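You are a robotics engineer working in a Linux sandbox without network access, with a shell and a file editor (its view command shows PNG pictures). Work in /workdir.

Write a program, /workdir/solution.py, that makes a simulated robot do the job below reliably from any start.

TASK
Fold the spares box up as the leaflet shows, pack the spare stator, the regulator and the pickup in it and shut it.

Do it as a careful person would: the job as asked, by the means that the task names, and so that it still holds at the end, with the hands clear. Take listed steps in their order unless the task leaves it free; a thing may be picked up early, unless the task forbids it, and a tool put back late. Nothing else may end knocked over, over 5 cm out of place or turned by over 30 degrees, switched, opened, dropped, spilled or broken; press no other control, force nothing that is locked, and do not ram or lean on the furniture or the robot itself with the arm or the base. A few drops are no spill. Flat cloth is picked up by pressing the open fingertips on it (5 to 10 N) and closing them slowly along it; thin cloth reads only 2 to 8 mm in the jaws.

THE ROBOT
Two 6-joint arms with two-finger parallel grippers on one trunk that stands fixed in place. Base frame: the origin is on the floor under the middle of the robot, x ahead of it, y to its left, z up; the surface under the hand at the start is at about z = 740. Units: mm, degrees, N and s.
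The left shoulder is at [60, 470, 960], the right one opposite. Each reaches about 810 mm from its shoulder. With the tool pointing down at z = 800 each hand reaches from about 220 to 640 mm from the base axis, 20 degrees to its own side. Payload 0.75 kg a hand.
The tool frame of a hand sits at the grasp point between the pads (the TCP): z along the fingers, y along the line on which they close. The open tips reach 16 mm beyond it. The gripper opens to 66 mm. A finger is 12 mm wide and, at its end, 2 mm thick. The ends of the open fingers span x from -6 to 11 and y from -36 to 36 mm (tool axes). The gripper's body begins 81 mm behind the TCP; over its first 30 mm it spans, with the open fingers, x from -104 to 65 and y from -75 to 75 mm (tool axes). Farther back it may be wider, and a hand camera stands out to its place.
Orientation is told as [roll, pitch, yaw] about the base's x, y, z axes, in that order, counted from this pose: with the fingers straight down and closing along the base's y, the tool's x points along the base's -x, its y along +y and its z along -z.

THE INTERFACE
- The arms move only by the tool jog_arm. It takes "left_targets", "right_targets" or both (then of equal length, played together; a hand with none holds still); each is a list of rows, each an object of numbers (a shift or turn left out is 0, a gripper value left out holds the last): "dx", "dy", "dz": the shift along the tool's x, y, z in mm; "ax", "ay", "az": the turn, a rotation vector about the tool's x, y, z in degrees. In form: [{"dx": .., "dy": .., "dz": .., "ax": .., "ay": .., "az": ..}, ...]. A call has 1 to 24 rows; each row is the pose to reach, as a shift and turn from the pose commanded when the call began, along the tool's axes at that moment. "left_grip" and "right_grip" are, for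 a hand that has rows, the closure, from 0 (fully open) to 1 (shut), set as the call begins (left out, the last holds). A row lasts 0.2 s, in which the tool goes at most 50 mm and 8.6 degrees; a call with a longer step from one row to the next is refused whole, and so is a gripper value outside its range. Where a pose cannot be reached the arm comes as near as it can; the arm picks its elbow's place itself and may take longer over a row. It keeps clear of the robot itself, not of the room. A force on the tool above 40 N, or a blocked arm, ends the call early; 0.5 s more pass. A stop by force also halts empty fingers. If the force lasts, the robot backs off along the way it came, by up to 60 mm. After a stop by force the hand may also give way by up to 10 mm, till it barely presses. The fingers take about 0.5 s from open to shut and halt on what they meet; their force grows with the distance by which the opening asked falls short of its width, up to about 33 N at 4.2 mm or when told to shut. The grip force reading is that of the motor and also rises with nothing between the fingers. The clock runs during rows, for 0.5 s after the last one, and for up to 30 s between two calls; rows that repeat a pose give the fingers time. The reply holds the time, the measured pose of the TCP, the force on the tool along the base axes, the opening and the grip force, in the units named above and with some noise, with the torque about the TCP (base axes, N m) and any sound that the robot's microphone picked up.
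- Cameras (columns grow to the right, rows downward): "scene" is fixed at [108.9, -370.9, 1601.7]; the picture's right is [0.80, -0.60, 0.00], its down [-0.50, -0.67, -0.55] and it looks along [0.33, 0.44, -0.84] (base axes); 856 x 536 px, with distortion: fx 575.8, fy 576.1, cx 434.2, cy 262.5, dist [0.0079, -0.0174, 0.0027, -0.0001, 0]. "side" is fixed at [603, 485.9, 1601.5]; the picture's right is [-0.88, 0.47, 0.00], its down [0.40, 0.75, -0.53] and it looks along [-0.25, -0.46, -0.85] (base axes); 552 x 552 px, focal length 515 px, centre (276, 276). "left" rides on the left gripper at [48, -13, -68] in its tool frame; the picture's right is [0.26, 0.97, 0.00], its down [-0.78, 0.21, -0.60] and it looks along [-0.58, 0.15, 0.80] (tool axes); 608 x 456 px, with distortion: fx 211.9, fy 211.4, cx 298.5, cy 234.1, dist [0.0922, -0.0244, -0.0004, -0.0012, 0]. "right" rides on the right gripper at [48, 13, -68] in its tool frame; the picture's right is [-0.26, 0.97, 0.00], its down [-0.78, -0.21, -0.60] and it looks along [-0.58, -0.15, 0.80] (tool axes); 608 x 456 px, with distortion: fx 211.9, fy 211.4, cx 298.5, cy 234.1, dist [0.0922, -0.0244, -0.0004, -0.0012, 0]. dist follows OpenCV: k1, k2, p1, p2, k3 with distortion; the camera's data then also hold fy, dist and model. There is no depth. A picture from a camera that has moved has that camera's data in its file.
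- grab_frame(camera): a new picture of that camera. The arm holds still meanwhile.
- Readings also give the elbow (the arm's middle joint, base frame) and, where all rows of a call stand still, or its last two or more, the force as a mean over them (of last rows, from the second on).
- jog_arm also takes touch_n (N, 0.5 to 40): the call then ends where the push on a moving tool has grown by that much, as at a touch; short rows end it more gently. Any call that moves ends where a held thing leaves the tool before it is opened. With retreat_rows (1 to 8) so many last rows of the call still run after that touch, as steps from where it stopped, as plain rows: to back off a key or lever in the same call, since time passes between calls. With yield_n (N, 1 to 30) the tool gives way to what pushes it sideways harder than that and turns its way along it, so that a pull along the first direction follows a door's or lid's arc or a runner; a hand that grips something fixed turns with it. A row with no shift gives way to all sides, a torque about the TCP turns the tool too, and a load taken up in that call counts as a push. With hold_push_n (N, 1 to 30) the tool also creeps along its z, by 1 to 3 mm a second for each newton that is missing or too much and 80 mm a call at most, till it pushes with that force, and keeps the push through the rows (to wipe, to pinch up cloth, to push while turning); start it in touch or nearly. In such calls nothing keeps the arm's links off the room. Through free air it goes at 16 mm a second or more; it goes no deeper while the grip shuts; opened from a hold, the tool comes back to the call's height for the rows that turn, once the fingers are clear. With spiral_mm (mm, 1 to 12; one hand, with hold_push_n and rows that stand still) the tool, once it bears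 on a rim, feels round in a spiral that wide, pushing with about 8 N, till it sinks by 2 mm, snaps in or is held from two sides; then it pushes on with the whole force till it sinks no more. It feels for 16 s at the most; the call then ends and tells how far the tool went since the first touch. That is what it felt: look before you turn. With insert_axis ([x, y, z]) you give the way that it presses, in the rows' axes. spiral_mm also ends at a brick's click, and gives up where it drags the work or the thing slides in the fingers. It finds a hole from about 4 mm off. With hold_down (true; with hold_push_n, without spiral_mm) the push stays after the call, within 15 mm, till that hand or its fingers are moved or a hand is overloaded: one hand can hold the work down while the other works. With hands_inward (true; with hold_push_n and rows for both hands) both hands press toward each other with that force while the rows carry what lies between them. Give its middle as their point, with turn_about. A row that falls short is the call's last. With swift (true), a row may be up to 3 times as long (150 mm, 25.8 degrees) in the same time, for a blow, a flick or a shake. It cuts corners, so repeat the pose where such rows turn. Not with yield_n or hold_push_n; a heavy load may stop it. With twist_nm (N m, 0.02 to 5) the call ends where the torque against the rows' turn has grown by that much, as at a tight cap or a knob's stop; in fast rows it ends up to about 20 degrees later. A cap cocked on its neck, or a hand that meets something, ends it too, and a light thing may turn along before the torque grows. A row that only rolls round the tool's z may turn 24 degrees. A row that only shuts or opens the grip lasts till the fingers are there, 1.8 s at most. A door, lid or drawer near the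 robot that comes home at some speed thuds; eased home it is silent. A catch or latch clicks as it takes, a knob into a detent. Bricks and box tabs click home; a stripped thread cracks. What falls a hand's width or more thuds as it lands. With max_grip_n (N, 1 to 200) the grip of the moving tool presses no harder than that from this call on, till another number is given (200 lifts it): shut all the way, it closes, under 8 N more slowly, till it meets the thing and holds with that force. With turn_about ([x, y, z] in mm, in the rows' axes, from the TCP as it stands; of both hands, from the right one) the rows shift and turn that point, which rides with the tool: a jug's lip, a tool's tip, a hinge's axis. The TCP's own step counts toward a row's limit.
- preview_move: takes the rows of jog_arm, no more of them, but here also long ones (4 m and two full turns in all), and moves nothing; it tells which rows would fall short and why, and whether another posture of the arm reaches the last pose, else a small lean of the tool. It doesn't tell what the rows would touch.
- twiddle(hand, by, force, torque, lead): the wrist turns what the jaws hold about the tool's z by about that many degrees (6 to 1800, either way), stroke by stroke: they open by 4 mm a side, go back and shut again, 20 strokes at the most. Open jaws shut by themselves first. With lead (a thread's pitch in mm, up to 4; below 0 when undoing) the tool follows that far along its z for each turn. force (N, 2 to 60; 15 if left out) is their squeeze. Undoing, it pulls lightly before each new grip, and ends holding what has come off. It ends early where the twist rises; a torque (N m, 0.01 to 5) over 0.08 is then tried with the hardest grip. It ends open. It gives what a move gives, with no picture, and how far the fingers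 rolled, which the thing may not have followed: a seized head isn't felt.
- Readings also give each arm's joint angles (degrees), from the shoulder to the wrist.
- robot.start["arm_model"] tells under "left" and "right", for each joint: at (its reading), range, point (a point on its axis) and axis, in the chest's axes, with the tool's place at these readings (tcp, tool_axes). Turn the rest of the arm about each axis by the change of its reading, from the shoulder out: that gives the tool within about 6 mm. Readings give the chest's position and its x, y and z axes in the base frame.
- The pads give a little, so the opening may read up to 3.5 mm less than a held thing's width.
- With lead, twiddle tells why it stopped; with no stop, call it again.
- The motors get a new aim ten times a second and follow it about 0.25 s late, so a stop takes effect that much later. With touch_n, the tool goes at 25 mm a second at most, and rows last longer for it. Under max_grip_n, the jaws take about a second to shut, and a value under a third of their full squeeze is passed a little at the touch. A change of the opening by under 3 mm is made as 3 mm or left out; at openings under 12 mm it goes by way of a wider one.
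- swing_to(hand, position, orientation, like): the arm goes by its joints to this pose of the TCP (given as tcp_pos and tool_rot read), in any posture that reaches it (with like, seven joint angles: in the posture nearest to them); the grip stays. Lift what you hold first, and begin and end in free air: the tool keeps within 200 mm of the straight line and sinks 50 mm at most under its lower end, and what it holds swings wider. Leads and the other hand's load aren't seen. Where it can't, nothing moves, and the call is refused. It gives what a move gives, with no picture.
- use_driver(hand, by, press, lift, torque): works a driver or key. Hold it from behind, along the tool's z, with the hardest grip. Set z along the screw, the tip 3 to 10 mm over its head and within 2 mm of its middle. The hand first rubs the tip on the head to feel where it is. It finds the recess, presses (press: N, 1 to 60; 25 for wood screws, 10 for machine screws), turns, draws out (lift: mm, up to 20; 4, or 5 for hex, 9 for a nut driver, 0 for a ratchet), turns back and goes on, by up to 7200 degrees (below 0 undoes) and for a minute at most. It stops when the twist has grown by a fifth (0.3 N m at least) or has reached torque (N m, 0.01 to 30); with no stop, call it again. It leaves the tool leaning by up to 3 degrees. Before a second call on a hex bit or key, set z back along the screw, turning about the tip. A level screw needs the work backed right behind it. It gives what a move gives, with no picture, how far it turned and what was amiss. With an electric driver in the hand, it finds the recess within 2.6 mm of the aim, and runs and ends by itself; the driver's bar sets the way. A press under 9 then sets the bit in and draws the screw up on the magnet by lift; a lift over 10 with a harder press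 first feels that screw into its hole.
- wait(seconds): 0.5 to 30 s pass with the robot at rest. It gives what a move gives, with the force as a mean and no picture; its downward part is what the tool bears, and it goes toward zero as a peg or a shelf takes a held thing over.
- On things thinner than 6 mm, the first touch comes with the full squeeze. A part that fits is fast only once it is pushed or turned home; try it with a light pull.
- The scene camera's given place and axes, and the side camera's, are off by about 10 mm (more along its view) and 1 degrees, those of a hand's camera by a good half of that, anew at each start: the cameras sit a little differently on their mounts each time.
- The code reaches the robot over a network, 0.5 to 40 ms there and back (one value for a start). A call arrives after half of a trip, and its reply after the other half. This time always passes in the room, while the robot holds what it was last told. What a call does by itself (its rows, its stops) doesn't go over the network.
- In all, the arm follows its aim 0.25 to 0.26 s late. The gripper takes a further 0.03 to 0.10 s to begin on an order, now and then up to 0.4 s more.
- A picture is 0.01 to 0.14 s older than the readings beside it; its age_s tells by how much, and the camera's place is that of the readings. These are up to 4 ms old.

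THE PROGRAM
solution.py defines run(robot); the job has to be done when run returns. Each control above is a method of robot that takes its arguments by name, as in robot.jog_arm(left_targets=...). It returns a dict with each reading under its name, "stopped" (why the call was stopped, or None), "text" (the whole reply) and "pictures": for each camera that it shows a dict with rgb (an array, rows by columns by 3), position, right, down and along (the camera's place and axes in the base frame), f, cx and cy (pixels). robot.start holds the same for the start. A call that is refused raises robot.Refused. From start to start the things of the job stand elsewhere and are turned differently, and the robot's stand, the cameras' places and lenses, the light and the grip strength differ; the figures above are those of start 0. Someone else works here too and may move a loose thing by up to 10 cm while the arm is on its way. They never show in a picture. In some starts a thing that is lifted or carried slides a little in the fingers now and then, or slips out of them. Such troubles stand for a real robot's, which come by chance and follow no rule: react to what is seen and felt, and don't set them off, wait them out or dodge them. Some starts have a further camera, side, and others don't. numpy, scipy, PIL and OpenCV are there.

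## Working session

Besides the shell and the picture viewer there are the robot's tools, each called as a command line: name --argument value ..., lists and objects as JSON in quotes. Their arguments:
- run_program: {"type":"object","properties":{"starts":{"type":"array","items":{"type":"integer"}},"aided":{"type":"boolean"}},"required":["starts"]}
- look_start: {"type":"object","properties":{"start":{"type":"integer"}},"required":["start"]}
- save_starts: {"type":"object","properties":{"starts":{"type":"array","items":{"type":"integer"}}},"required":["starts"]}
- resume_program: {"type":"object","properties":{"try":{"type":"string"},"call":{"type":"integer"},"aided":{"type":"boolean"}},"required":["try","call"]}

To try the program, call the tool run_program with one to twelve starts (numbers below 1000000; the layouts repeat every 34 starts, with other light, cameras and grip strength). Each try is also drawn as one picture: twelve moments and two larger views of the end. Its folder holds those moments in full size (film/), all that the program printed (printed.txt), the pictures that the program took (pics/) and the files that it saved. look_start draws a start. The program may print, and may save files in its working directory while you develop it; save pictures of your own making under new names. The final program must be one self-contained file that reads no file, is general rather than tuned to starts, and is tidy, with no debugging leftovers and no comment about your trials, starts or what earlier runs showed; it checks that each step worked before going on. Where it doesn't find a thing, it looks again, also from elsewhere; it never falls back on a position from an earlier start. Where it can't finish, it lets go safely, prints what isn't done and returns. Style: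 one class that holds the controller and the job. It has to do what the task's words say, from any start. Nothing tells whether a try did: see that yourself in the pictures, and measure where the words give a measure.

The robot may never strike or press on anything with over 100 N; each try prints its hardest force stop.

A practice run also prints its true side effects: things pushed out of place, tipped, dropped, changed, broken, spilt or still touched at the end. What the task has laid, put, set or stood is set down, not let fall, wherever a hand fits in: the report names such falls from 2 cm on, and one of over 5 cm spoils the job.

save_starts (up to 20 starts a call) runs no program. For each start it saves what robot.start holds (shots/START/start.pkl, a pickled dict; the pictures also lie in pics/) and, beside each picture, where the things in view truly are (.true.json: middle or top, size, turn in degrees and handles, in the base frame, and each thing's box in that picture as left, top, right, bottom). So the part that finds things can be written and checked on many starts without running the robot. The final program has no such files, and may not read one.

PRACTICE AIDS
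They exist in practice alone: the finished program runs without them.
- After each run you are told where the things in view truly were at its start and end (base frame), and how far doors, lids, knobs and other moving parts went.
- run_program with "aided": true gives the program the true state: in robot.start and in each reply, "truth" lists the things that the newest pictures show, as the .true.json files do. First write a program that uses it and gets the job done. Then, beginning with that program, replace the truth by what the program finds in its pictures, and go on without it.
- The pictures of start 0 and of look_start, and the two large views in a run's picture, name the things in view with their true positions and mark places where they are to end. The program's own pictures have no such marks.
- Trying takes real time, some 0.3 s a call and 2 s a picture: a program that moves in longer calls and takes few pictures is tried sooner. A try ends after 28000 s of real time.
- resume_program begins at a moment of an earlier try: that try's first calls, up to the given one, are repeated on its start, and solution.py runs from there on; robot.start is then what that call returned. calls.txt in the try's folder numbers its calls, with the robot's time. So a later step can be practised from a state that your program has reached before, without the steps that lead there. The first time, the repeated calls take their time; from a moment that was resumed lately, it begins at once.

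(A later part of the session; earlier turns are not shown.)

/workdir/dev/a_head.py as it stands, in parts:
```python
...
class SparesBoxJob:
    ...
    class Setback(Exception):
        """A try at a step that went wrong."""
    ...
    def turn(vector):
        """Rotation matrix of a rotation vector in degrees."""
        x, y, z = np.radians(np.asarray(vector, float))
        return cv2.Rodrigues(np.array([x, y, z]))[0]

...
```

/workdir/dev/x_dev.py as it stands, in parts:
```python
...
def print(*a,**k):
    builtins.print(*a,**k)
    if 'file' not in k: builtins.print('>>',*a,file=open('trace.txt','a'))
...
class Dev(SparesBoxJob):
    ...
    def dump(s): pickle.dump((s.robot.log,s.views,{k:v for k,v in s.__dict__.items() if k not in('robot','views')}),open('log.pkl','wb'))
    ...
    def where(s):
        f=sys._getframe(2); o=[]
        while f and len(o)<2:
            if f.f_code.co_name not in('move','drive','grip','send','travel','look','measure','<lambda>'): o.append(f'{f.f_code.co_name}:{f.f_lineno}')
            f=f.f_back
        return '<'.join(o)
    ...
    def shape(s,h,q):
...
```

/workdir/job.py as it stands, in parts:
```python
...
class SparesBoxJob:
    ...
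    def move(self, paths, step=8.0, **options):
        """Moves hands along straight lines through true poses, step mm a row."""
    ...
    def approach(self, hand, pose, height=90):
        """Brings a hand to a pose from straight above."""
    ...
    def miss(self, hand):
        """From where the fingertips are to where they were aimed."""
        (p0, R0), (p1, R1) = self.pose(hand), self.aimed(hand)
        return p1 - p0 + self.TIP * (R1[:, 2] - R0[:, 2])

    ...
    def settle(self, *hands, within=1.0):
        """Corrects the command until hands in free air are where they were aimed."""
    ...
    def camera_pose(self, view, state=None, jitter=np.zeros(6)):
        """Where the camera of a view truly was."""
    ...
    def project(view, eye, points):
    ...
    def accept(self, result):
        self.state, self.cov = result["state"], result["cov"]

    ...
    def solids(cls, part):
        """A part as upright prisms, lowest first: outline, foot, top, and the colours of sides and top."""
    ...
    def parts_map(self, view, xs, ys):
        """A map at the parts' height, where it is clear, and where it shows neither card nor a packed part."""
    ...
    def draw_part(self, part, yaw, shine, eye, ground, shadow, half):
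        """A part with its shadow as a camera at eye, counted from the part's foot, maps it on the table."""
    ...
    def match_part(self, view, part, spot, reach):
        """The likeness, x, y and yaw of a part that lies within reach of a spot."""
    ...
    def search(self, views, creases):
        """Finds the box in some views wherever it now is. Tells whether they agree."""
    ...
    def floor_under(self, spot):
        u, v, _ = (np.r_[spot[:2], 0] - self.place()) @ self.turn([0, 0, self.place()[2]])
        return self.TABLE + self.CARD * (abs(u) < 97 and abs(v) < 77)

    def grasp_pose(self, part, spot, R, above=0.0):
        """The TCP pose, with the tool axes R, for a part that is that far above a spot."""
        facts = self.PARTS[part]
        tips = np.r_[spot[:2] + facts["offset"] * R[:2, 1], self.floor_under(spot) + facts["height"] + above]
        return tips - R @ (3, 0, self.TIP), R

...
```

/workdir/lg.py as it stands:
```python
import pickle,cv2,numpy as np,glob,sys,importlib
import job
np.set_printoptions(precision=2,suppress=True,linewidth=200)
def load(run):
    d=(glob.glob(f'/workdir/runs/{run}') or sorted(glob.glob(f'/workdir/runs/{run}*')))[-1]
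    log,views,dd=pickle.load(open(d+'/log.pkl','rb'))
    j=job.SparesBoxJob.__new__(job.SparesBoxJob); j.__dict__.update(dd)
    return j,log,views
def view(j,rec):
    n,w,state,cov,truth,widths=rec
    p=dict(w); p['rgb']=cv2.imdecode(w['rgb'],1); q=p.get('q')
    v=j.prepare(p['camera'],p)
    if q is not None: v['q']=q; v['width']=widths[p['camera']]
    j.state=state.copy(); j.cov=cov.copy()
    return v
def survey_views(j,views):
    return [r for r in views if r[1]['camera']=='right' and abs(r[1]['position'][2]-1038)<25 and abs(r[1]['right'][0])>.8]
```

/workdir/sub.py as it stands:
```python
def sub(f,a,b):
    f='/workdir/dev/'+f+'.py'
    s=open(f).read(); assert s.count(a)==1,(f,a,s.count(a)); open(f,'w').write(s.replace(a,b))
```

```bash
cd /workdir && cat dev/x_dev.py dev/g0.py rm.sh tr.sh build.py; ls; ls runs 2>/dev/null | tail -20
```

```text
import pickle, os, time, sys, builtins
FILM=(); CAMS=('scene',); PATIENCE=4
def print(*a,**k):
    builtins.print(*a,**k)
    if 'file' not in k: builtins.print('>>',*a,file=open('trace.txt','a'))
np.set_printoptions(precision=1,suppress=True,linewidth=220)
class Spy:
    def __init__(s,robot): s.r=robot; s.start=robot.start; s.Refused=robot.Refused; s.n=0; s.log=[]; s.truth={}; s.job=None
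    def __getattr__(s,name):
        f=getattr(s.r,name)
        def g(**kw):
            r=f(**kw); s.n+=1
            for t in r.get('truth') or []: s.truth[t['name'].replace('spares box ','')]=dict(t,call=s.n)
            s.log.append((s.n,name,kw,{k:v for k,v in r.items() if k not in('pictures','truth','text')},dict(s.job.command) if s.job else None))
            if r.get('stopped') or 'short' in r['text'] or 'sound' in r['text'] or 'heard' in r['text']:
                s.job.log('   #',[l[:170] for l in r['text'].split('\n') if not l.startswith(('left_','right_','time','left joints','right joints','chest'))])
            return r
        return g
TN={'side-':'left side','side+':'right side','front ear-':'left front ear','front ear+':'right front ear','back ear-':'left back ear','back ear+':'right back ear','front':'front wall','top':'wall top','inner':'inner wall','back':'back wall','lid':'lid','wing-':'left lid wing','wing+':'right lid wing','flap':'lid flap'}
class Dev(SparesBoxJob):
    def __init__(s,robot,ck=None):
        spy=Spy(robot)
        if ck:
            d=pickle.load(open(ck,'rb'))
            if isinstance(d,tuple): d={'job':d[2],'n':d[0][-1][0],'truth':d[1][-1][4]}
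            s.__dict__.update(d['job']); s.robot=spy; spy.n=d['n']; spy.truth=d['truth']; s.note({k:v for k,v in robot.start.items() if k!='pictures'})
        else: super().__init__(spy)
        spy.job=s; s.views=[]
    def ck(s,name):
        pickle.dump({'job':{k:v for k,v in s.__dict__.items() if k not in('robot','views')},'n':s.robot.n,'truth':s.robot.truth},open(f'ck_{name}.pkl','wb'))
    def grab(s,cam):
        v=super().grab(cam)
        w={k:x for k,x in v.items() if k not in('colour','light','warm','kind')}; w['rgb']=cv2.imencode('.png',w['rgb'])[1]
        s.views.append((s.robot.n,w,s.state.copy(),s.cov.copy(),{k:dict(x) for k,x in s.robot.truth.items()},{h:s.reading[h+'_width'] for h in s.HANDS}))
        return v
    def dump(s): pickle.dump((s.robot.log,s.views,{k:v for k,v in s.__dict__.items() if k not in('robot','views')}),open('log.pkl','wb'))
    def T(s,*cams,tag=''):
        for c in cams or ('scene',): s.grab(c)
        t=s.robot.truth; b=t.get('spares box',{})
        print('T',s.robot.n,tag,'box',b.get('centre'),b.get('yaw'),b.get('tilt'),' '.join(f"{k}={t[v]['now']:.0f}{'' if t[v]['call']>s.robot.n-len(cams or [1]) else '?'}" for k,v in TN.items() if v in t and abs(t[v]['now'])>.5 and s.changed(k,t[v]['now'])))
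    def changed(s,k,a):
        d=s.__dict__.setdefault('shown',{}); c=abs(d.get(k,0)-a)>1.5
        if c: d[k]=a
        return c
    def H(s,h,tag='',side=0):
        print('H',s.robot.n,tag,h,'tip',s.tip(h,side),'miss',s.level_frame()[1].T@s.miss(h),'F',s.level_frame()[1].T@s.reading[h+'_contact_force'],'w',s.reading[h+'_width'])
    def log(s,*a):
        with open('trace.txt','a') as f: print(s.robot.n,*a,file=f)
    def where(s):
        f=sys._getframe(2); o=[]
        while f and len(o)<2:
            if f.f_code.co_name not in('move','drive','grip','send','travel','look','measure','<lambda>'): o.append(f'{f.f_code.co_name}:{f.f_lineno}')
            f=f.f_back
        return '<'.join(o)
    def tru(s,ks):
        t=s.robot.truth; return ' '.join(f"{k}={s.angle(k):.0f}/{t[TN[k]]['now']:.0f}" if TN[k] in t else f"{k}={s.angle(k):.0f}" for k in ks)
    def fit(s,*a,**k):
        r=super().fit(*a,**k); s.last=(int(r['count']),round(r['share'],2)); return r
    def measure(s,views,creases,shifted):
        ok=super().measure(views,creases,shifted); b=s.robot.truth.get('spares box',{})
        s.log('L',s.where(),'' if ok else 'FAILED',len(views),*s.last,s.place(),b.get('centre',[0,0])[:2],b.get('yaw'),s.tru(creases))
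        return ok
    def move(s,paths,*a,**k):
        super().move(paths,*a,**k); w=s.where()
        if w.split(':')[0] in('rise','approach'): return
        A=s.level_frame()[1].T
        for h in paths: s.log('  ',w,h[0],'tip',s.tip(h),'miss',A@s.miss(h),'F',(A@s.reading[h+'_contact_force']).round(),'w',s.reading[h+'_width'])
        if w.split(':')[0] in FILM:
            for c in CAMS: s.grab(c)
            t=s.robot.truth; b=t.get('spares box',{})
            s.log('     T',b.get('centre'),b.get('yaw'),b.get('tilt'),' '.join(f"{k}={t[v]['now']:.0f}" for k,v in TN.items() if v in t and s.changed(k,t[v]['now'])))
    def part_truth(s,k,m):
        c=s.robot.truth.get({'stator':'spare stator'}.get(k,k))
        if not c: return f'{k} {m[0]:.2f} {np.array(m[1:])}'
        p=max(s.PARTS[k]['period'],2)
        return f"{k} {m[0]:.2f} {np.array(m[1:3]).round()} err {m[1]-c['centre'][0]:.0f},{m[2]-c['centre'][1]:.0f},{(m[3]-c['yaw']+p/2)%p-p/2:.0f} tilt {c['tilt']}"
    def assign(s,matches):
        r=super().assign(matches); s.log('S',' | '.join(s.part_truth(k,m) for k,m in r.items())); return r
    def match_part(s,view,part,spot,reach):
        m=super().match_part(view,part,spot,reach)
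        if reach==40: s.log('P',s.part_truth(part,m))
        return m
    def map_table(s,v):
        super().map_table(v); s.log('edge',s.edge,'vacant',len(s.vacant),s.vacant.min(0),s.vacant.max(0))
    def calibrate_mount(s,v):
        r=super().calibrate_mount(v); s.log('mount',r,s.state[s.slot[v['camera']][6:]]); return r
    def let_go(s):
        s.log('LETGO',sys.exc_info()[1]); s.failures=s.__dict__.get('failures',0)+1
        if s.failures>PATIENCE: raise SystemError('enough')
        super().let_go()
    def go(s,first=0,last=99):
        try:
            for k,step in enumerate(s.steps()):
                if first<=k<=last:
                    s.ck(str(k)); s.log('=====',k,step[0],step[2:],s.reading['time_s'],time.strftime('%M:%S')); s.attempt(*step)
            s.ck('end'); print('DONE',s.robot.n)
        except (s.Unfinished,SystemError) as e: print('GAVE UP',k,e,s.robot.n)
        finally: s.dump()

    def shape(s,h,q):
        p,R,_,pts=s.forward(h,q); w=s.reading[h+'_width']/2
        B=[((-37,-75,-100),(15,75,-73)),((45,-25,-110),(65,25,-72)),((-104,-30,-140),(-60,30,-93)),((-60,-35,-165),(50,35,-100)),((-28,-30,-225),(28,30,-165))]
        for g in (1,-1):
            for (x0,x1,y0,y1,z0,z1) in ((-6,10,0,7,2,16),(-15,16,0,15,-18,2),(-25,20,2,26,-45,-18),(-30,20,4,36,-73,-45)):
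                a,b=sorted((g*(w+y0),g*(w+y1))); B.append(((x0,a,z0),(x1,b,z1)))
        B=np.array(B,float); t=np.stack(np.meshgrid(*[np.linspace(0,1,4)]*3),-1).reshape(-1,3)
        P=(B[:,0,None]+t*(B[:,1]-B[:,0])[:,None]).reshape(-1,3)@R.T+p
        return p,R,B,P,pts
    def clear(s,courses):
        out={}
        n=len(next(iter(courses.values())))
        for k in sorted({*range(0,n,2),n-1}):
            S={h:s.shape(h,(courses[h][k] if h in courses else s.joints(h))+s.offsets(h)) for h in s.HANDS}
            for h in s.HANDS:
                p,R,B,P,pts=S[h]; L=(S[s.other(h)][3]-p)@R
                d=np.maximum(B[:,0,None]-L,L-B[:,1,None]); d=np.where(d.max(2)>0,np.linalg.norm(np.maximum(d,0),axis=2),d.max(2))
                out['hands']=min(out.get('hands',999),d.min())
                if h in courses:
                    out['plat']=min(out.get('plat',999),np.maximum(P[:,0]-179,P[:,2]-848).min())
                    body=P[:320]; out['table']=min(out.get('table',999),body[:,2].min()-740-10)
                    for nme,(fp,fR) in s.panel_frames().items():
                        F=s.faces[nme]; out['card']=min(out.get('card',999),(((body-fp)@fR)@F[:,:3].T-F[:,3]).max(1).min())
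                    out['joint']=min(out.get('joint',999),3*np.min(np.minimum(courses[h][k]-s.links[h]['limits'][:,0],s.links[h]['limits'][:,1]-courses[h][k])))
        return {k:round(v) for k,v in out.items() if v<10}
    def drive(s,courses,*a,**k):
        c={k:v for k,v in s.clear(courses).items() if k!='card' or s.__dict__.get('cardwarn')}
        if c: s.log('   !',s.where(),list(courses),c)
        return super().drive(courses,*a,**k)
FILM=(); CAMS=('left',); PATIENCE=4
def run(robot):
    Dev(robot).go()
#!/bin/bash
# rm.sh "RUN:first:last ..." [globals] [extra] : one resume program for several moments
python3 - "$1" "${2:-}" "${3:-pass}" <<'P'
import sys,pickle
L=[]
for w in sys.argv[1].split():
    r,a,b=w.split(':'); p=f'/workdir/runs/{r}/ck_{a}.pkl'; d=pickle.load(open(p,'rb'))
    L.append((d['job']['reading']['time_s'],d['job']['reading']['left_joint angles']+d['job']['reading']['right_joint angles'],p,int(a),int(b))); print(r,d['n'])
open('dev/g1.py','w').write(f'''{sys.argv[2]}
def run(robot):
    _,_,p,a,b=min({L!r},key=lambda e:abs(e[0]-robot.start['time_s'])+np.abs(np.array(e[1])-(list(robot.start['left_joint angles'])+list(robot.start['right_joint angles']))).sum())
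    print(p)
    j=Dev(robot,p)
    {sys.argv[3]}
    j.go(a,b)
''')
P
python3 build.py dev/g1.py
#!/bin/bash
# tr.sh RUN [step] : without step only the looks and warnings
f=$( [ -d runs/$1 ] && echo runs/$1 || ls -d runs/$1*|tail -1)/trace.txt
if [ -z "$2" ]; then grep -vE '^[0-9]+    [a-z_]+:' $f; else awk -v k=$2 '$2=="====="{p=($3==k)} p' $f; fi | sed -E 's/<(attempt|go):[0-9]+//; s/ +/ /g; s/\[ /[/g; s/\.0\b//g; s/\. / /g; s/\.\]/]/g' | cut -c1-${W:-170}
import sys
parts=[f'/workdir/dev/{n}.py' for n in 'a_head b_motion c_vision cc_parts d_fold e_pack f_job'.split()]
src=''.join(open(p).read() for p in parts)
open('/workdir/job.py','w').write(src)
if len(sys.argv)>1:
    if sys.argv[1]=='final': out=src+'\n\ndef run(robot):\n    SparesBoxJob(robot).work()\n'
    else: out=src+'\n'+open('/workdir/dev/x_dev.py').read()+'\n'+open(sys.argv[1]).read()
    open('/workdir/solution.py','w').write(out)
blank.png
build.py
calfit.pkl
cl.py
dev
job.py
leaf.png
lg.py
m.png
m2.png
m3.png
mont.py
old
ov.py
pics
pr.sh
rm.sh
rs.sh
runs
sheet.py
sheet0.png
sheet12.png
sheet24.png
shots
solution.py
start0
sub.py
t1.py
t10.py
t11.py
t12.py
t13.py
t14.py
t15.py
t16.py
t17.py
t18.py
t19.py
t2.py
t20.py
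t21.py
t22.py
t23.py
t24.py
t25.py
t26.py
t27.py
t28.py
t3.py
t4.py
t5.py
t6.py
t7.py
t8.py
t9.py
tr.sh
util.py
058_start0
059_start9
060_start1
061_start9
062_start0
062_start12
062_start13
062_start14
062_start16
062_start28
062_start30
062_start33
063_start38
063_start40
063_start42
063_start44
063_start49
063_start50
063_start52
063_start54
```

```bash
cd /workdir && W=190 ./tr.sh 063_start50 17 | head -60; cat ov.py | head -40
```

```text
752 ===== 17 pack the regulator ('regulator',) 1061 23:25
759 P regulator 0.67 [412 -256] err 3,6,-1 tilt 0
761 pick:1305<pack:1368 r tip [16.3 -173.9 21.2] miss [-1.6 -0.2 -15.2] F [-10 -6 32] w 66.1
>> Trying to pack the regulator: a finger came down on the regulator.
761 LETGO None
763 let_go:1599<let_go:1736 r tip [15.8 -173.3 85.1] miss [0.3 -0.4 2.1] F [0 -1 -2] w 66.1
770 L search:889<relocate:912 4 246 0.39 [392.5 -80.2 1.8] [386, -80] 2 
770 L search:889<relocate:912 4 246 0.39 [392.5 -80.3 1.8] [386, -80] 2 
774 P regulator 0.68 [414 -255] err 3,5,0 tilt 0
777 pick:1305<pack:1368 r tip [18.4 -173.9 21.6] miss [-2.4 -1.4 -15.6] F [-7 -3 30] w 66.1
>> Trying to pack the regulator: a finger came down on the regulator.
777 LETGO None
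779 let_go:1599<let_go:1736 r tip [18.4 -173.5 88.2] miss [-0.7 -0.8 -0.6] F [0 -0 -3] w 66.1
786 L search:889<relocate:912 4 279 0.46 [391.9 -80 2.1] [386, -80] 2 
786 L search:889<relocate:912 4 283 0.46 [391.9 -80 2.1] [386, -80] 2 
790 P regulator 0.66 [418 -253] err 4,6,0 tilt 0
794 pick:1305<pack:1368 r tip [22.1 -173.1 21.7] miss [-2.5 -0.8 -15.7] F [-8 -3 28] w 66.1
>> Trying to pack the regulator: a finger came down on the regulator.
794 LETGO None
796 let_go:1599<let_go:1736 r tip [21 -173.6 87.9] miss [0.6 0.3 -0.2] F [-0 0 -2] w 66.1
803 L search:889<relocate:912 4 291 0.47 [392.1 -80 2 ] [386, -80] 2 
803 L search:889<relocate:912 4 293 0.45 [392.1 -80 2 ] [386, -80] 2 
807 P regulator 0.66 [419 -252] err 3,7,0 tilt 0
809 pick:1305<pack:1368 r tip [22.8 -172.5 21.6] miss [-2 -0.3 -15.6] F [-7 -4 27] w 66.1
>> Trying to pack the regulator: a finger came down on the regulator.
809 LETGO None
>> GAVE UP 17 enough 809
from lg import *
# ov.py RUN n1 n2 ... : views with the model's edges (state at the time of the next view)
j,log,views=load(sys.argv[1]); ims=[]
W=int(sys.argv[2])
for n in map(int,sys.argv[3:]):
    k=[i for i,r in enumerate(views) if r[0]<=n][-1]; r=views[k]; v=view(j,r); im=v['rgb'][:,:,::-1].copy()
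    eye=j.camera_pose(v); P,_=j.place_marks(j.marks,j.state); px=j.project(v,eye,P); ok=(P-eye[0])@eye[1][:,2]>20
    for p in px[ok][::2]:
        if 0<=p[0]<im.shape[1] and 0<=p[1]<im.shape[0]: im[int(p[1]),int(p[0])]=(0,0,255)
    if v['camera'] not in j.HANDS:
        c=np.clip(px[ok].mean(0).astype(int),(160,120),(im.shape[1]-160,im.shape[0]-120)); im=im[c[1]-120:c[1]+120,c[0]-160:c[0]+160]
    im=cv2.resize(im,(W,W*3//4),interpolation=cv2.INTER_CUBIC); cv2.putText(im,f"{r[0]} {v['camera']}",(3,16),0,.55,(0,255,255),2); ims.append(im)
c=2 if len(ims) in(2,4) else min(3,len(ims))
ims+=[0*ims[0]]*(-len(ims)%c)
cv2.imwrite('m.png',np.vstack([np.hstack(ims[i:i+c]) for i in range(0,len(ims),c)]))
```

```bash
cd /workdir && cat lg.py; cat > pv.py <<'E'
from lg import *
# pv.py RUN part call... : view with the matched part's outline and the map
j,log,views=load(sys.argv[1]); part=sys.argv[2]; ims=[]
for n in map(int,sys.argv[3:]):
    k=[i for i,r in enumerate(views) if r[0]<=n][-1]; r=views[k]; v=view(j,r); im=v['rgb'][:,:,::-1].copy()
    t=r[4][{'stator':'spare stator'}.get(part,part)]
    m=j.match_part(v,part,np.r_[t['centre'][:2],0],40); print(r[0],m,t['centre'],t['yaw'],t.get('size'))
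    eye=j.camera_pose(v)
    im=cv2.resize(im,None,fx=2,fy=2,interpolation=cv2.INTER_CUBIC)
    for (x,y,yaw),col in (((m[1],m[2],m[3]),(0,0,255)),((*t['centre'][:2],t['yaw']),(0,255,0))):
        for o,f,top,*_ in j.solids(part)[:2]:
            P=o@j.turn([0,0,-yaw])[:2,:2]+(x,y)
            for z in (f,top):
                px=j.project(v,eye,np.c_[P,np.full(len(P),j.floor_under((x,y))+z)])*2+.5
                cv2.polylines(im,[np.round(px).astype(np.int32)],True,col,1)
    c=px.mean(0).astype(int); c=np.clip(c,(300,250),(im.shape[1]-300,im.shape[0]-250))
    ims.append(im[c[1]-250:c[1]+250,c[0]-300:c[0]+300])
cv2.imwrite('m.png',np.hstack(ims))
E
python3 pv.py 063_start50 regulator 759 807
```

```text
import pickle,cv2,numpy as np,glob,sys,importlib
import job
np.set_printoptions(precision=2,suppress=True,linewidth=200)
def load(run):
    d=(glob.glob(f'/workdir/runs/{run}') or sorted(glob.glob(f'/workdir/runs/{run}*')))[-1]
    log,views,dd=pickle.load(open(d+'/log.pkl','rb'))
    j=job.SparesBoxJob.__new__(job.SparesBoxJob); j.__dict__.update(dd)
    return j,log,views
def view(j,rec):
    n,w,state,cov,truth,widths=rec
    p=dict(w); p['rgb']=cv2.imdecode(w['rgb'],1); q=p.get('q')
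    v=j.prepare(p['camera'],p)
    if q is not None: v['q']=q; v['width']=widths[p['camera']]
    j.state=state.copy(); j.cov=cov.copy()
    return v
def survey_views(j,views):
    return [r for r in views if r[1]['camera']=='right' and abs(r[1]['position'][2]-1038)<25 and abs(r[1]['right'][0])>.8]
759 (0.671342134475708, np.float64(412.0), np.float64(-256.0), 282) [409.0, -262.0, 751.0] -77.0 [56.0, 58.0, 22.0]
807 (0.6719395518302917, np.float64(419.0), np.float64(-253.0), 282) [416.0, -259.0, 751.0] -78.0 [56.0, 58.0, 22.0]
```

View /workdir/m.png

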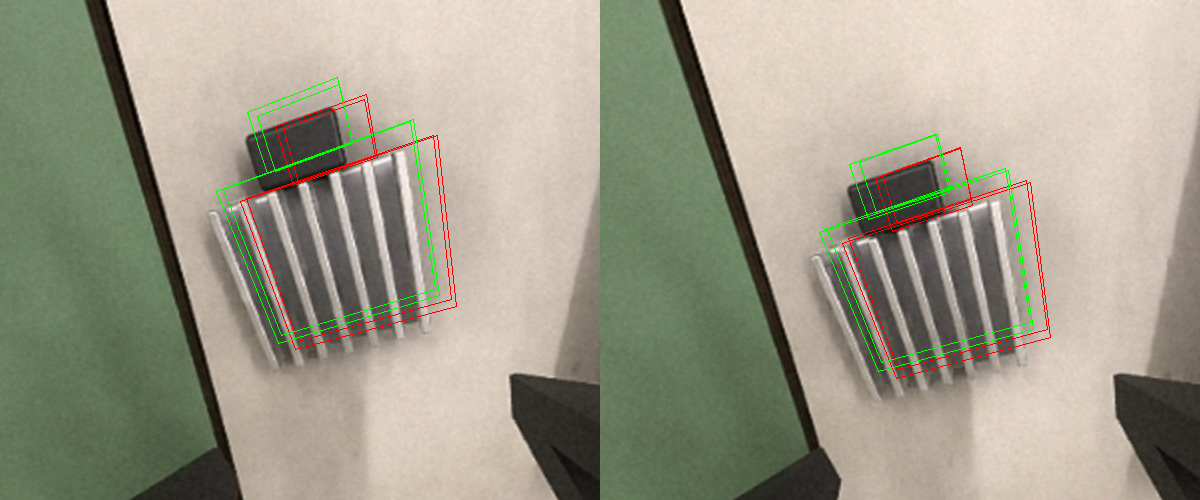

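```bash
cd /workdir && cat > t29.py <<'E'
from lg import *
j,log,views=load('063_start50'); part='regulator'
r=[r for r in views if r[0]<=759][-1]; v=view(j,r)
half=50; spot=(410,-264); grid=np.arange(-half,half+1.0)
image,valid,plain=j.parts_map(v,spot[0]+grid,spot[1]+grid)
ground=np.median(image[plain&(image.mean(2)>=np.median(image[plain].mean(1)))],axis=0)
eye=j.camera_pose(v)[0]; print(eye-(*spot,740),ground)
ims=[image,image*plain[...,None]]+[j.draw_part(part,282,s,eye-(*spot,740),ground,.5,half) for s in (0.9,1.25)]
cv2.imwrite('m.png',cv2.resize(np.hstack(ims)[:,:,::-1]*200,None,fx=3.5,fy=3.5,interpolation=cv2.INTER_CUBIC))
E
python3 t29.py; ls -la runs/*/log.pkl | wc -l; du -sh runs; df -h . | tail -1
```

```text
[-19.6    9.88 153.63] [0.96 0.96 0.96]
82
7.9G	runs
/dev/vda        252G  9.5G   72G  12% /[ WARN:0@0.500] global loadsave.cpp:1063 imwrite_ Unsupported depth image for selected encoder is fallbacked to CV_8U.
```

View /workdir/m.png

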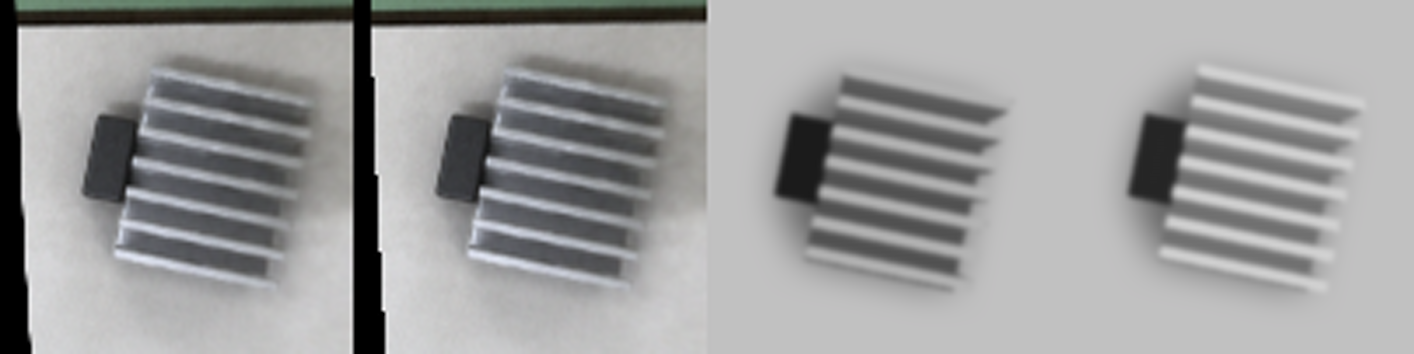

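```bash
cd /workdir && cat > t30.py <<'E'
from lg import *
import re,os,time
# collect inspections
out=[]
for d in sorted(glob.glob('runs/0[5-6]*')):
    if not os.path.exists(d+'/trace.txt') or not os.path.exists(d+'/log.pkl'): continue
    L=[(int(m[1]),m[2]) for m in re.finditer(r'^(\d+) P (\w+)',open(d+'/trace.txt').read(),re.M)]
    if not L: continue
    j,log,views=load(os.path.basename(d))
    for n,part in L:
        r=[r for r in views if r[0]==n]
        if r and {'stator':'spare stator'}.get(part,part) in r[0][4]:
            out.append((d,part,r[0],{k:j.__dict__[k] for k in j.__dict__ if k in('arm','links','mount','slot','faces','marks','fixed_cameras','reading','places')}))
pickle.dump(out,open('insp.pkl','wb')); print(len(out))
j,log,views=load('063_start50')
for n,name,kw,r,c in log:
    if n in(760,761,776,777,794,809): print(n,r['right_torque'],r['right_tool_rot'],r['right_contact_force'])
print(cv2.__version__)
E
python3 t30.py
```

```text
215
760 [-0.04, 0.01, 0.01] [0.8, 0.0, 11.4] [-0.1, 0.8, 1.0]
761 [-1.21, 0.23, -0.18] [0.6, -0.1, 10.4] [-9.8, -6.4, 31.6]
776 [0.03, -0.02, -0.07] [0.6, 0.2, 10.7] [-0.9, 0.2, 2.3]
777 [-1.1, 0.27, -0.31] [0.9, -0.6, 10.9] [-7.4, -2.8, 29.6]
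794 [-1.04, 0.22, -0.23] [0.8, -0.4, 11.0] [-7.7, -3.7, 28.0]
809 [-1.02, 0.24, -0.25] [0.7, -0.1, 10.7] [-6.7, -4.3, 27.3]
4.12.0
```

```bash
cd /workdir && cat > t31.py <<'E'
from lg import *
import time
D=pickle.load(open('insp.pkl','rb'))
def match_part(self, view, part, spot, reach, margin):
        half = self.PARTS[part]["radius"] + 12
        grid = np.arange(-half - reach, half + reach + 1.0)
        image, valid, plain = self.parts_map(view, spot[0] + grid, spot[1] + grid)
        if valid[reach:-reach, reach:-reach].mean() < 0.8 or plain.sum() < 300:
            return 0.0, *spot[:2], 0.0
        if self.floor_under(spot) > self.TABLE:
            ground, shadow = np.array([0.62, 0.48, 0.34]), 1.0
        else:
            ground, shadow = np.median(image[plain & (image.mean(2) >= np.median(image[plain].mean(1)))], axis=0), 0.5
        image[~plain] = ground
        eye = self.camera_pose(view)[0]
        def with_detail(picture):
            return picture, picture - cv2.GaussianBlur(picture, (0, 0), 5)
        def match(x, y, yaw, shine, mask=None):
            template = self.draw_part(part, yaw, shine, eye - (x, y, self.TABLE), ground, shadow, half)
            scores = [cv2.matchTemplate(*pair, cv2.TM_CCOEFF_NORMED, mask=mask) for pair in zip(layers, with_detail(template))]
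            S=np.nan_to_num(sum(scores)/2,posinf=0,neginf=0)
            if mask is not None:
                S[np.hypot(*np.meshgrid(np.arange(-reach,reach+1)+spot[0]-x,np.arange(-reach,reach+1)+spot[1]-y))>14]=0
            _, score, _, (i, j) = cv2.minMaxLoc(S)
            contrast = image[j:j + len(template), i:i + len(template)].std((0, 1)).mean() / template.std((0, 1)).mean()
            if mask is None: score -= 0.3 * max(0, abs(np.log(contrast + 0.01)) - 0.3)
            return float(score), spot[0] + i - reach, spot[1] + j - reach, yaw
        layers = with_detail(image)
        _, x, y, yaw = max(match(*spot[:2], yaw, 1.25) for yaw in range(0, self.PARTS[part]["period"], 10))
        old=max(match(x, y, yaw + turn, shine) for turn in range(-6, 7, 2) for shine in (0.9, 1.25, 1.7))
        outline=np.vstack([s[0] for s in self.solids(part)])@self.turn([0,0,-old[3]])[:2,:2]
        mask=np.zeros((2*half+1,)*2,np.uint8); cv2.fillConvexPoly(mask,cv2.convexHull(np.int32(outline+half)),1)
        mask=cv2.dilate(mask,np.ones((2*margin+1,)*2,np.uint8))
        new=max(match(old[1],old[2],old[3]+turn,shine,mask) for turn in (-2,0,2) for shine in (0.9,1.25,1.7))
        return old,new
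R=[]
for d,part,r,dd in D:
    j=job.SparesBoxJob.__new__(job.SparesBoxJob); j.__dict__.update(dd); j.packed=set()
    v=view(j,r); t=r[4][{'stator':'spare stator'}.get(part,part)]; c=np.array(t['centre'][:2])
    if part!='regulator': continue
    o=match_part(j,v,part,c.round(),40,8)
    if len(o)!=2: continue
    A=j.turn([0,0,t['yaw']])[:2,:2]
    e=[(np.array(m[1:3])-c)@A for m in o]
    R.append((o[0][0],o[1][0],*e[0],*e[1]))
    if np.abs(e[0]-e[1]).max()>1.6 or abs(e[1][0])>5: print(d,r[0],part,'in' if j.floor_under(c)>740 else '',f'{o[0][0]:.2f} {o[1][0]:.2f}',e[0].round(),e[1].round(),o[0][3]-o[1][3])
R=np.array(R); print(len(R),R.mean(0),R.std(0),R.min(0))
E
time python3 t31.py
```

```text
runs/054_start17 661 regulator  0.69 0.88 [9. 1.] [0. 1.] 0
runs/054_start17 676 regulator  0.68 0.87 [9. 1.] [1. 1.] -2
runs/057_start7 701 regulator  0.87 0.85 [ 5. -4.] [ 5. -4.] 0
runs/057_start7 731 regulator in 0.75 0.74 [ 6. -2.] [ 6. -2.] 2
runs/057_start7 750 regulator in 0.76 0.75 [ 6. -1.] [ 6. -1.] 0
runs/057_start9 948 regulator  0.73 0.71 [5. 4.] [5. 4.] 0
runs/062_start14 591 regulator  0.85 0.85 [6. 5.] [6. 5.] 0
runs/062_start14 618 regulator  0.85 0.85 [7. 4.] [7. 4.] 0
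runs/062_start16 86 regulator  0.78 0.80 [6. 7.] [6. 7.] 0
runs/062_start16 123 regulator  0.78 0.79 [5. 7.] [5. 7.] 0
runs/062_start16 157 regulator  0.79 0.81 [5. 7.] [5. 7.] 0
runs/062_start28 655 regulator in 0.58 0.57 [ 5. -1.] [ 5. -1.] 0
runs/062_start33 64 regulator  0.72 0.71 [-5. -7.] [-5. -7.] 0
runs/062_start33 932 regulator in 0.73 0.72 [-8. -2.] [-8. -2.] 0
runs/063_start38 851 regulator  0.85 0.84 [-8.  3.] [-8.  3.] 0
runs/063_start38 867 regulator in 0.71 0.70 [-6.  6.] [-6.  6.] 0
runs/063_start42 45 regulator  0.64 0.64 [-6.  2.] [-7.  2.] 0
runs/063_start50 759 regulator  0.67 0.85 [-5.  4.] [3. 5.] 0
runs/063_start50 774 regulator  0.66 0.84 [-5.  4.] [5. 3.] 0
runs/063_start50 790 regulator  0.66 0.85 [-5.  5.] [4. 5.] 0
runs/063_start50 807 regulator  0.67 0.85 [-5.  4.] [3. 5.] 0
runs/063_start54 46 regulator  0.83 0.81 [-5. -2.] [-5. -2.] 0
runs/063_start54 709 regulator  0.85 0.84 [-7.  1.] [-7.  1.] 0
75 [0.76 0.77 0.3  0.82 0.56 0.88] [0.07 0.08 4.16 3.28 3.8  3.31] [ 0.58  0.57 -8.33 -7.29 -8.33 -7.29]
real	1m33.231s
user	1m32.678s
sys	0m0.963s
```

```bash
cd /workdir && python3 - <<'E'
from sub import sub
sub('cc_parts','''        def match(x, y, yaw, shine):
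            template = self.draw_part(part, yaw, shine, eye - (x, y, self.TABLE), ground, shadow, half)
            scores = [cv2.matchTemplate(*pair, cv2.TM_CCOEFF_NORMED) for pair in zip(layers, with_detail(template))]
            _, score, _, (i, j) = cv2.minMaxLoc(sum(scores) / 2)
            contrast = image[j:j + len(template), i:i + len(template)].std((0, 1)).mean() / template.std((0, 1)).mean()
            score -= 0.3 * max(0, abs(np.log(contrast + 0.01)) - 0.3)
            return float(score), spot[0] + i - reach, spot[1] + j - reach, yaw

        layers = with_detail(image)
        _, x, y, yaw = max(match(*spot[:2], yaw, 1.25) for yaw in range(0, self.PARTS[part]["period"], 10))
        return max(match(x, y, yaw + turn, shine) for turn in range(-6, 7, 2) for shine in (0.9, 1.25, 1.7))
''','''        def match(x, y, yaw, shine, mask=None, within=np.inf):
            template = self.draw_part(part, yaw, shine, eye - (x, y, self.TABLE), ground, shadow, half)
            scores = sum(cv2.matchTemplate(*pair, cv2.TM_CCOEFF_NORMED, mask=mask) / 2
                         for pair in zip(layers, with_detail(template)))
            near = np.isfinite(scores) & (np.hypot(xs[None] - x, ys[:, None] - y) < within)
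            _, score, _, (i, j) = cv2.minMaxLoc(np.where(near, scores, -1))
            patch = image[j:j + len(template), i:i + len(template)]
            score -= 0.3 * max(0, abs(np.log(patch.std((0, 1)).mean() / template.std((0, 1)).mean() + 0.01)) - 0.3)
            return float(score), xs[i], ys[j], yaw, shine

        layers, xs, ys = with_detail(image), spot[0] + grid[half:-half], spot[1] + grid[half:-half]
        _, x, y, yaw, _ = max(match(*spot[:2], yaw, 1.25) for yaw in range(0, self.PARTS[part]["period"], 10))
        likeness, *best = max(match(x, y, yaw + turn, shine) for turn in range(-6, 7, 2) for shine in (0.9, 1.25, 1.7))
        # What lies beside a part must not pull the match off by a fin.
        silhouette = np.zeros((2 * half + 1, 2 * half + 1), np.uint8)
        cv2.fillConvexPoly(silhouette, cv2.convexHull(np.int32(self.outline(part, best[2]) + half)), 1)
        return likeness, *match(*best, cv2.dilate(silhouette, np.ones((17, 17), np.uint8)), 14)[1:4]
''')
sub('cc_parts','''    def clear_map(self, view''','''    def outline(self, part, yaw):
        """The corners of a part that is turned by yaw."""
        return np.vstack([solid[0] for solid in self.solids(part)]) @ self.turn([0, 0, -yaw])[:2, :2]

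    def clear_map(self, view''')
sub('e_pack','''        outline = np.vstack([solid[0] for solid in self.solids(part)]) @ self.turn([0, 0, yaw])[:2, :2].T + (u, v)
        return np.all(np.abs(outline - (0, 3)) < (85, 60))''','''        return np.all(np.abs(self.outline(part, yaw) + (u, v - 3)) < (85, 60))''')
sub('e_pack','''        self.approach("right", self.grasp_pose(part, self.places[part], R, 32))
        self.settle("right", within=1.5)
        self.move({"right": [self.grasp_pose(part, self.places[part], R)]}, step=6)
        if self.miss("right")[2] < -9:
            raise self.Setback(f"a finger came down on the {part}")
''','''        for _ in range(3):
            self.approach("right", self.grasp_pose(part, self.places[part], R, 32))
            self.settle("right", within=1.5)
            self.move({"right": [self.grasp_pose(part, self.places[part], R)]}, step=6)
            if self.miss("right")[2] > -9:
                break
            # The torque tells which finger has come down on the part.
            side = np.sign(np.cross(R[:, 1], (0, 0, 1)) @ self.reading["right_torque"])
            self.move({"right": [self.grasp_pose(part, self.places[part], R, 32)]}, step=12)
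            self.places[part][:2] += 6 * side * R[:2, 1]
        else:
            raise self.Setback(f"the fingers don't get round the {part}")
''')
sub('c_vision','''    def accept(self, result):
        self.state, self.cov = result["state"], result["cov"]

''','')
E
python3 build.py && cat > t32.py <<'E'
from lg import *
D=pickle.load(open('insp.pkl','rb')); import re
R={}
for d,part,r,dd in D[::2]:
    j=job.SparesBoxJob.__new__(job.SparesBoxJob); j.__dict__.update(dd); j.packed=set()
    v=view(j,r); t=r[4][{'stator':'spare stator'}.get(part,part)]; c=np.array(t['centre'][:2])
    o=j.match_part(v,part,c.round(),40)
    m=re.search(rf'^{r[0]} P \w+ (\S+) \[ *(\S+) +(\S+?) *\]',open(d+'/trace.txt').read(),re.M)
    old=np.array([float(x) for x in m.groups()])
    if np.abs(old[1:]-o[1:3]).max()>2.1: print(d,r[0],part,old,np.array(o),c)
E
time python3 t32.py
```

```text
runs/050_start17 814 pickup [   0.2  627.  -533. ] [   0.  437. -126.    0.] [ 437. -126.]
runs/051_start17 759 pickup [   0.61  437.   -126.  ] [   0.25  436.   -129.    164.  ] [ 437. -128.]
runs/054_start17 661 regulator [   0.69  342.   -253.  ] [   0.69  342.   -262.     92.  ] [ 343. -262.]
runs/056_start17 714 pickup [   0.62  434.   -126.  ] [   0.28  434.   -129.    166.  ] [ 436. -128.]
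runs/057_start3 756 pickup [   0.65  440.   -122.  ] [   0.27  439.   -126.    166.  ] [ 439. -120.]
runs/062_start14 657 pickup [   0.66  440.   -119.  ] [   0.23  439.   -123.    166.  ] [ 434. -116.]
runs/062_start33 80 regulator [   0.29  430.   -133.  ] [   0.  374. -135.    0.] [ 374. -135.]
runs/063_start42 60 regulator [   0.36  421.   -131.  ] [   0.75  438.   -131.      2.  ] [ 437. -132.]
runs/063_start50 759 regulator [   0.67  412.   -256.  ] [   0.67  415.   -264.    282.  ] [ 409. -262.]
runs/063_start50 790 regulator [   0.66  418.   -253.  ] [   0.66  420.   -262.    282.  ] [ 414. -259.]
real	1m0.583s
user	1m0.437s
sys	0m0.254s
```

```bash
cd /workdir && W=170 ./tr.sh 063_start52 11 | head -80
```

```text
381 ===== 11 roll the front wall over and lock it () 575.2 16:00
388 L hold:946<fold_front:1509 2 339 0.78 [381.2 23.2 -2 ] [375, 25] -2 
389 touch_down:920<hold:947 l tip [-0.2 51.9 13.8] miss [0.2 2.2 -1.8] F [-2 1 1] w 0
390 touch_down:923<hold:947 l tip [0.2 54.6 3.5] miss [-0.3 -0.5 0.5] F [-1 2 5] w 0
391 touch_down:923<hold:947 l tip [1.1 53.9 3.2] miss [-1.1 0.1 -3.2] F [-4 4 11] w 0
392 bear:933<hold:948 l tip [1 53.9 3.2] miss [0 0 -0] F [-0 -2 15] w 0
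393 bear:933<fold_front:1513 l tip [1.1 54.1 3.2] miss [-0.1 -0.2 0 ] F [1 -1 26] w 0
398 L start_flap:1000<fold_front:1514 2 73 0.46 [382.1 21.7 -1.9] [376, 24] -2 
399 touch_down:920<start_flap:1001 r tip [1.1 -155.7 11.9] miss [-1.2 0.1 1.4] F [-2 -2 2] w 65.8
401 touch_down:923<start_flap:1001 r tip [-1.8 -157.4 4.4] miss [1.7 1.8 0.9] F [-1 -2 7] w 65.8
402 start_flap:1006<fold_front:1514 r tip [-5.8 -149.1 4.8] miss [5.7 -1.4 -0.1] F [-3 -18 8] w 66.1
403 start_flap:1010<fold_front:1514 r tip [-5.6 -148.9 4.8] miss [5.5 -1.6 -0.1] F [-2 -15 4] w 66.1
405 start_flap:1013<fold_front:1514 r tip [-10.6 -96.3 89.2] miss [10.5 -4.9 7.1] F [-2 -7 1] w 66.1
406 start_flap:1015<fold_front:1514 r tip [0.3 -155.8 99 ] miss [-0.4 0.2 -1 ] F [3 3 -0] w 65.8
410 L fold_front:1515 4 540 0.61 [382 23.8 -2 ] [376, 26] -2 front=17/18 top=2/-0
411 bear:933<fold_front:1518 l tip [-0.6 56 3.2] miss [0.7 -0.7 -0 ] F [4 -6 10] w 0
415 roll_front:1154<fold_front:1519 r tip [-0.2 -192 17.4] miss [0.2 -0 0.3] F [-3 -1 2] w 0
416 roll_front:1155<fold_front:1519 r tip [-1.1 -173.6 20.2] miss [1.1 -2.4 -2.4] F [-3 -6 2] w 0
417 roll_front:1158<fold_front:1519 r tip [-1.6 -77.9 83.7] miss [1.6 -1.1 -1.6] F [-2 -5 1] w 0
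418 roll_front:1160<fold_front:1519 r tip [-2.6 -90.3 72.9] miss [2.6 -4.1 -3.7] F [1 -1 2] w 39.9
419 arc:1164<roll_front:1168 r tip [-1.2 -70.5 66.1] miss [1.2 -1.1 -1.3] F [-3 -8 3] w 39.5
420 arc:1164<roll_front:1170 r tip [-0.6 -63.5 58.1] miss [0.6 -2 -4.5] F [-1 -1 7] w 40.6
421 arc:1164<roll_front:1171 r tip [-0.3 -64.4 38.4] miss [0.3 -1.9 -5.1] F [-1 1 11] w 40.6
422 arc:1164<roll_front:1174 r tip [-0.1 -74.5 62.2] miss [0 1.5 0.4] F [2 2 -1] w 39.9
423 arc:1164<roll_front:1170 r tip [-0.1 -71.5 53 ] miss [0 3 0.6] F [-1 -4 4] w 40.2
424 arc:1164<roll_front:1171 r tip [0.7 -69.6 43.2] miss [-0.7 0.2 -9.8] F [-4 -6 16] w 40.2
425 arc:1164<roll_front:1174 r tip [0.6 -77.3 62.1] miss [-0.6 1.3 0.4] F [2 2 -1] w 39.9
426 arc:1164<roll_front:1170 r tip [0.6 -75.4 53 ] miss [-0.6 3.9 0.6] F [-1 -3 4] w 40.2
427 arc:1164<roll_front:1171 r tip [1.2 -72.8 44 ] miss [-1.2 0.5 -10.7] F [-4 -7 18] w 40.2
428 arc:1164<roll_front:1174 r tip [0.9 -81.8 62.1] miss [-0.9 2.8 0.4] F [3 2 -2] w 39.9
429 arc:1164<roll_front:1170 r tip [1.2 -67.8 52 ] miss [-1.2 4.3 1.7] F [-3 -4 3] w 40.2
430 arc:1164<roll_front:1171 r tip [2.1 -66.3 42.3] miss [-2.1 1.9 -8.9] F [-4 -7 17] w 40.2
431 arc:1164<roll_front:1174 r tip [0.8 -72.8 63.4] miss [-0.8 1.9 -0.9] F [2 2 -1] w 39.9
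>> Trying to roll the front wall over and lock it: the inner wall doesn't pass the ears.
431 LETGO None
432 let_go:1599<let_go:1736 r tip [0.6 -105.3 120.4] miss [0.3 1 0.1] F [3 3 -2] w 39.9
435 let_go:1599<let_go:1736 l tip [0.1 88.6 61.4] miss [-1.5 -1.4 1.4] F [3 -2 -2] w 0
442 L search:889<relocate:912 4 711 0.78 [380.8 30.5 -1.7] [375, 32] -1 front=53/49 top=-7/52 inner=64/5
442 L search:889<relocate:912 4 706 0.79 [380.7 30.4 -1.7] [375, 32] -1 front=52/49 top=2/52 inner=56/5
447 L hold:946<fold_front:1509 2 285 0.62 [380.9 30.6 -1.6] [375, 32] -1 
448 touch_down:920<hold:947 l tip [-0.3 54.4 11.5] miss [0.3 -0.3 0.5] F [-3 2 2] w 0
449 touch_down:923<hold:947 l tip [1.6 53.1 3.6] miss [-1.6 1 0.4] F [-0 1 4] w 0
450 touch_down:923<hold:947 l tip [2 52.6 3.4] miss [-2 1.5 -3.4] F [-3 3 10] w 0
451 bear:933<hold:948 l tip [1.9 53.4 3.4] miss [0.1 -0.7 -0.1] F [2 -4 9] w 0
452 bear:933<fold_front:1518 l tip [1.8 54.2 3.5] miss [0.1 -0.8 -0.1] F [1 -6 10] w 0
455 roll_front:1154<fold_front:1519 r tip [-0.9 -111.1 76.3] miss [0.9 1.6 0.8] F [-2 -3 0] w 0
456 roll_front:1155<fold_front:1519 r tip [-4.1 -88.4 79.9] miss [4.1 -5.2 -2.7] F [-2 -3 1] w 0
457 roll_front:1158<fold_front:1519 r tip [-3.6 -74.3 84.1] miss [3.5 -4.7 -2.1] F [-3 -4 2] w 0
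458 roll_front:1160<fold_front:1519 r tip [-3.9 -87.5 72.5] miss [3.9 -6.9 -3.4] F [1 -0 2] w 39.9
459 arc:1164<roll_front:1168 r tip [-3.4 -61.8 73.9] miss [3.4 -9.8 -9.1] F [-3 -6 8] w 40.6
460 arc:1164<roll_front:1170 r tip [-3 -62.7 61.4] miss [3 -2.8 -7.7] F [-7 -9 15] w 39.9
461 arc:1164<roll_front:1171 r tip [-0.1 -59.6 61 ] miss [0 -6.7 -27.7] F [-11 -15 35] w 39.9
462 arc:1164<roll_front:1174 r tip [-0.3 -70.8 65 ] miss [0.3 -2.1 -2.5] F [2 2 -2] w 40.2
463 arc:1164<roll_front:1170 r tip [0.3 -68.1 58.8] miss [-0.3 -0.4 -5.1] F [-6 -9 13] w 39.9
464 arc:1164<roll_front:1171 r tip [2.7 -66.2 58.1] miss [-2.7 -3.1 -24.8] F [-10 -17 35] w 39.9
465 arc:1164<roll_front:1174 r tip [0.9 -74.3 64.6] miss [-0.9 -1.6 -2.1] F [3 3 -1] w 39.9
466 arc:1164<roll_front:1170 r tip [1.4 -74.8 57.2] miss [-1.4 3.4 -3.6] F [-6 -10 10] w 40.2
467 arc:1164<roll_front:1171 r tip [3.1 -71.8 55.3] miss [-3.2 -0.5 -22 ] F [-10 -16 32] w 40.2
468 arc:1164<roll_front:1174 r tip [0.6 -77.7 64.2] miss [-0.6 -1.3 -1.6] F [2 2 -1] w 39.9
469 arc:1164<roll_front:1170 r tip [1.3 -62.4 61.3] miss [-1.3 -1.1 -7.7] F [-5 -7 14] w 39.9
470 arc:1164<roll_front:1171 r tip [1.3 -57.1 61.4] miss [-1.3 -7.3 -28.1] F [-12 -13 33] w 39.5
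471 arc:1164<roll_front:1174 r tip [1 -70.2 64.2] miss [-1 -0.8 -1.7] F [2 3 -2] w 39.9
>> Trying to roll the front wall over and lock it: the inner wall doesn't pass the ears.
471 LETGO None
472 let_go:1599<let_go:1736 r tip [1 -100.6 121.1] miss [-0.1 -1.1 0.1] F [3 2 -1] w 39.9
475 let_go:1599<let_go:1736 l tip [4.9 89.1 62 ] miss [-1.3 0.6 0.4] F [3 -2 -3] w 0
482 L search:889<relocate:912 4 738 0.84 [385.2 39.1 0 ] [379, 41] 0 front=49/49 top=66/63 inner=-2/2
482 L search:889<relocate:912 4 737 0.84 [385.2 39.1 0 ] [379, 41] 0 front=49/49 top=66/63 inner=-2/2
487 L hold:946<fold_front:1509 2 294 0.63 [385.1 39.3 0 ] [379, 41] 0 
488 touch_down:920<hold:947 l tip [-1.3 55.4 11.8] miss [1.2 -1.4 0.2] F [-3 1 2] w 0
489 touch_down:923<hold:947 l tip [-0.9 54.9 3.3] miss [0.9 -0.9 0.7] F [-3 3 7] w 0
490 bear:933<hold:948 l tip [-0.7 54.8 3.1] miss [-0.2 0.2 0.2] F [-3 3 19] w 0
491 bear:933<fold_front:1518 l tip [-0.6 54.7 3.1] miss [-0.1 0.1 0 ] F [-5 3 22] w 0
494 roll_front:1154<fold_front:1519 r tip [-1 -103.5 73.5] miss [1 1.7 1.7] F [-3 -1 -0] w 0
495 roll_front:1155<fold_front:1519 r tip [-5.3 -77.8 78.1] miss [5.3 -8 -3 ] F [-3 -3 1] w 0
496 roll_front:1158<fold_front:1519 r tip [-5.4 -73.4 83.8] miss [5.3 -5.6 -1.8] F [-3 -4 0] w 0
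497 roll_front:1160<fold_front:1519 r tip [-5.3 -86.5 72.8] miss [5.3 -7.9 -3.6] F [-0 -0 1] w 39.9
498 arc:1164<roll_front:1168 r tip [-4.7 -63.5 70.4] miss [4.6 -8.1 -5.6] F [-2 -4 4] w 39.9
499 arc:1164<roll_front:1170 r tip [-4 -66 60.1] miss [3.9 0.5 -6.4] F [-11 -14 17] w 40.2
500 # ['stops so far: 1, the hardest at 46 N', 'stopped in row 5 (right hand): the force on the tool passed its limit at 46 N (the readings are from after the stop); the 
```

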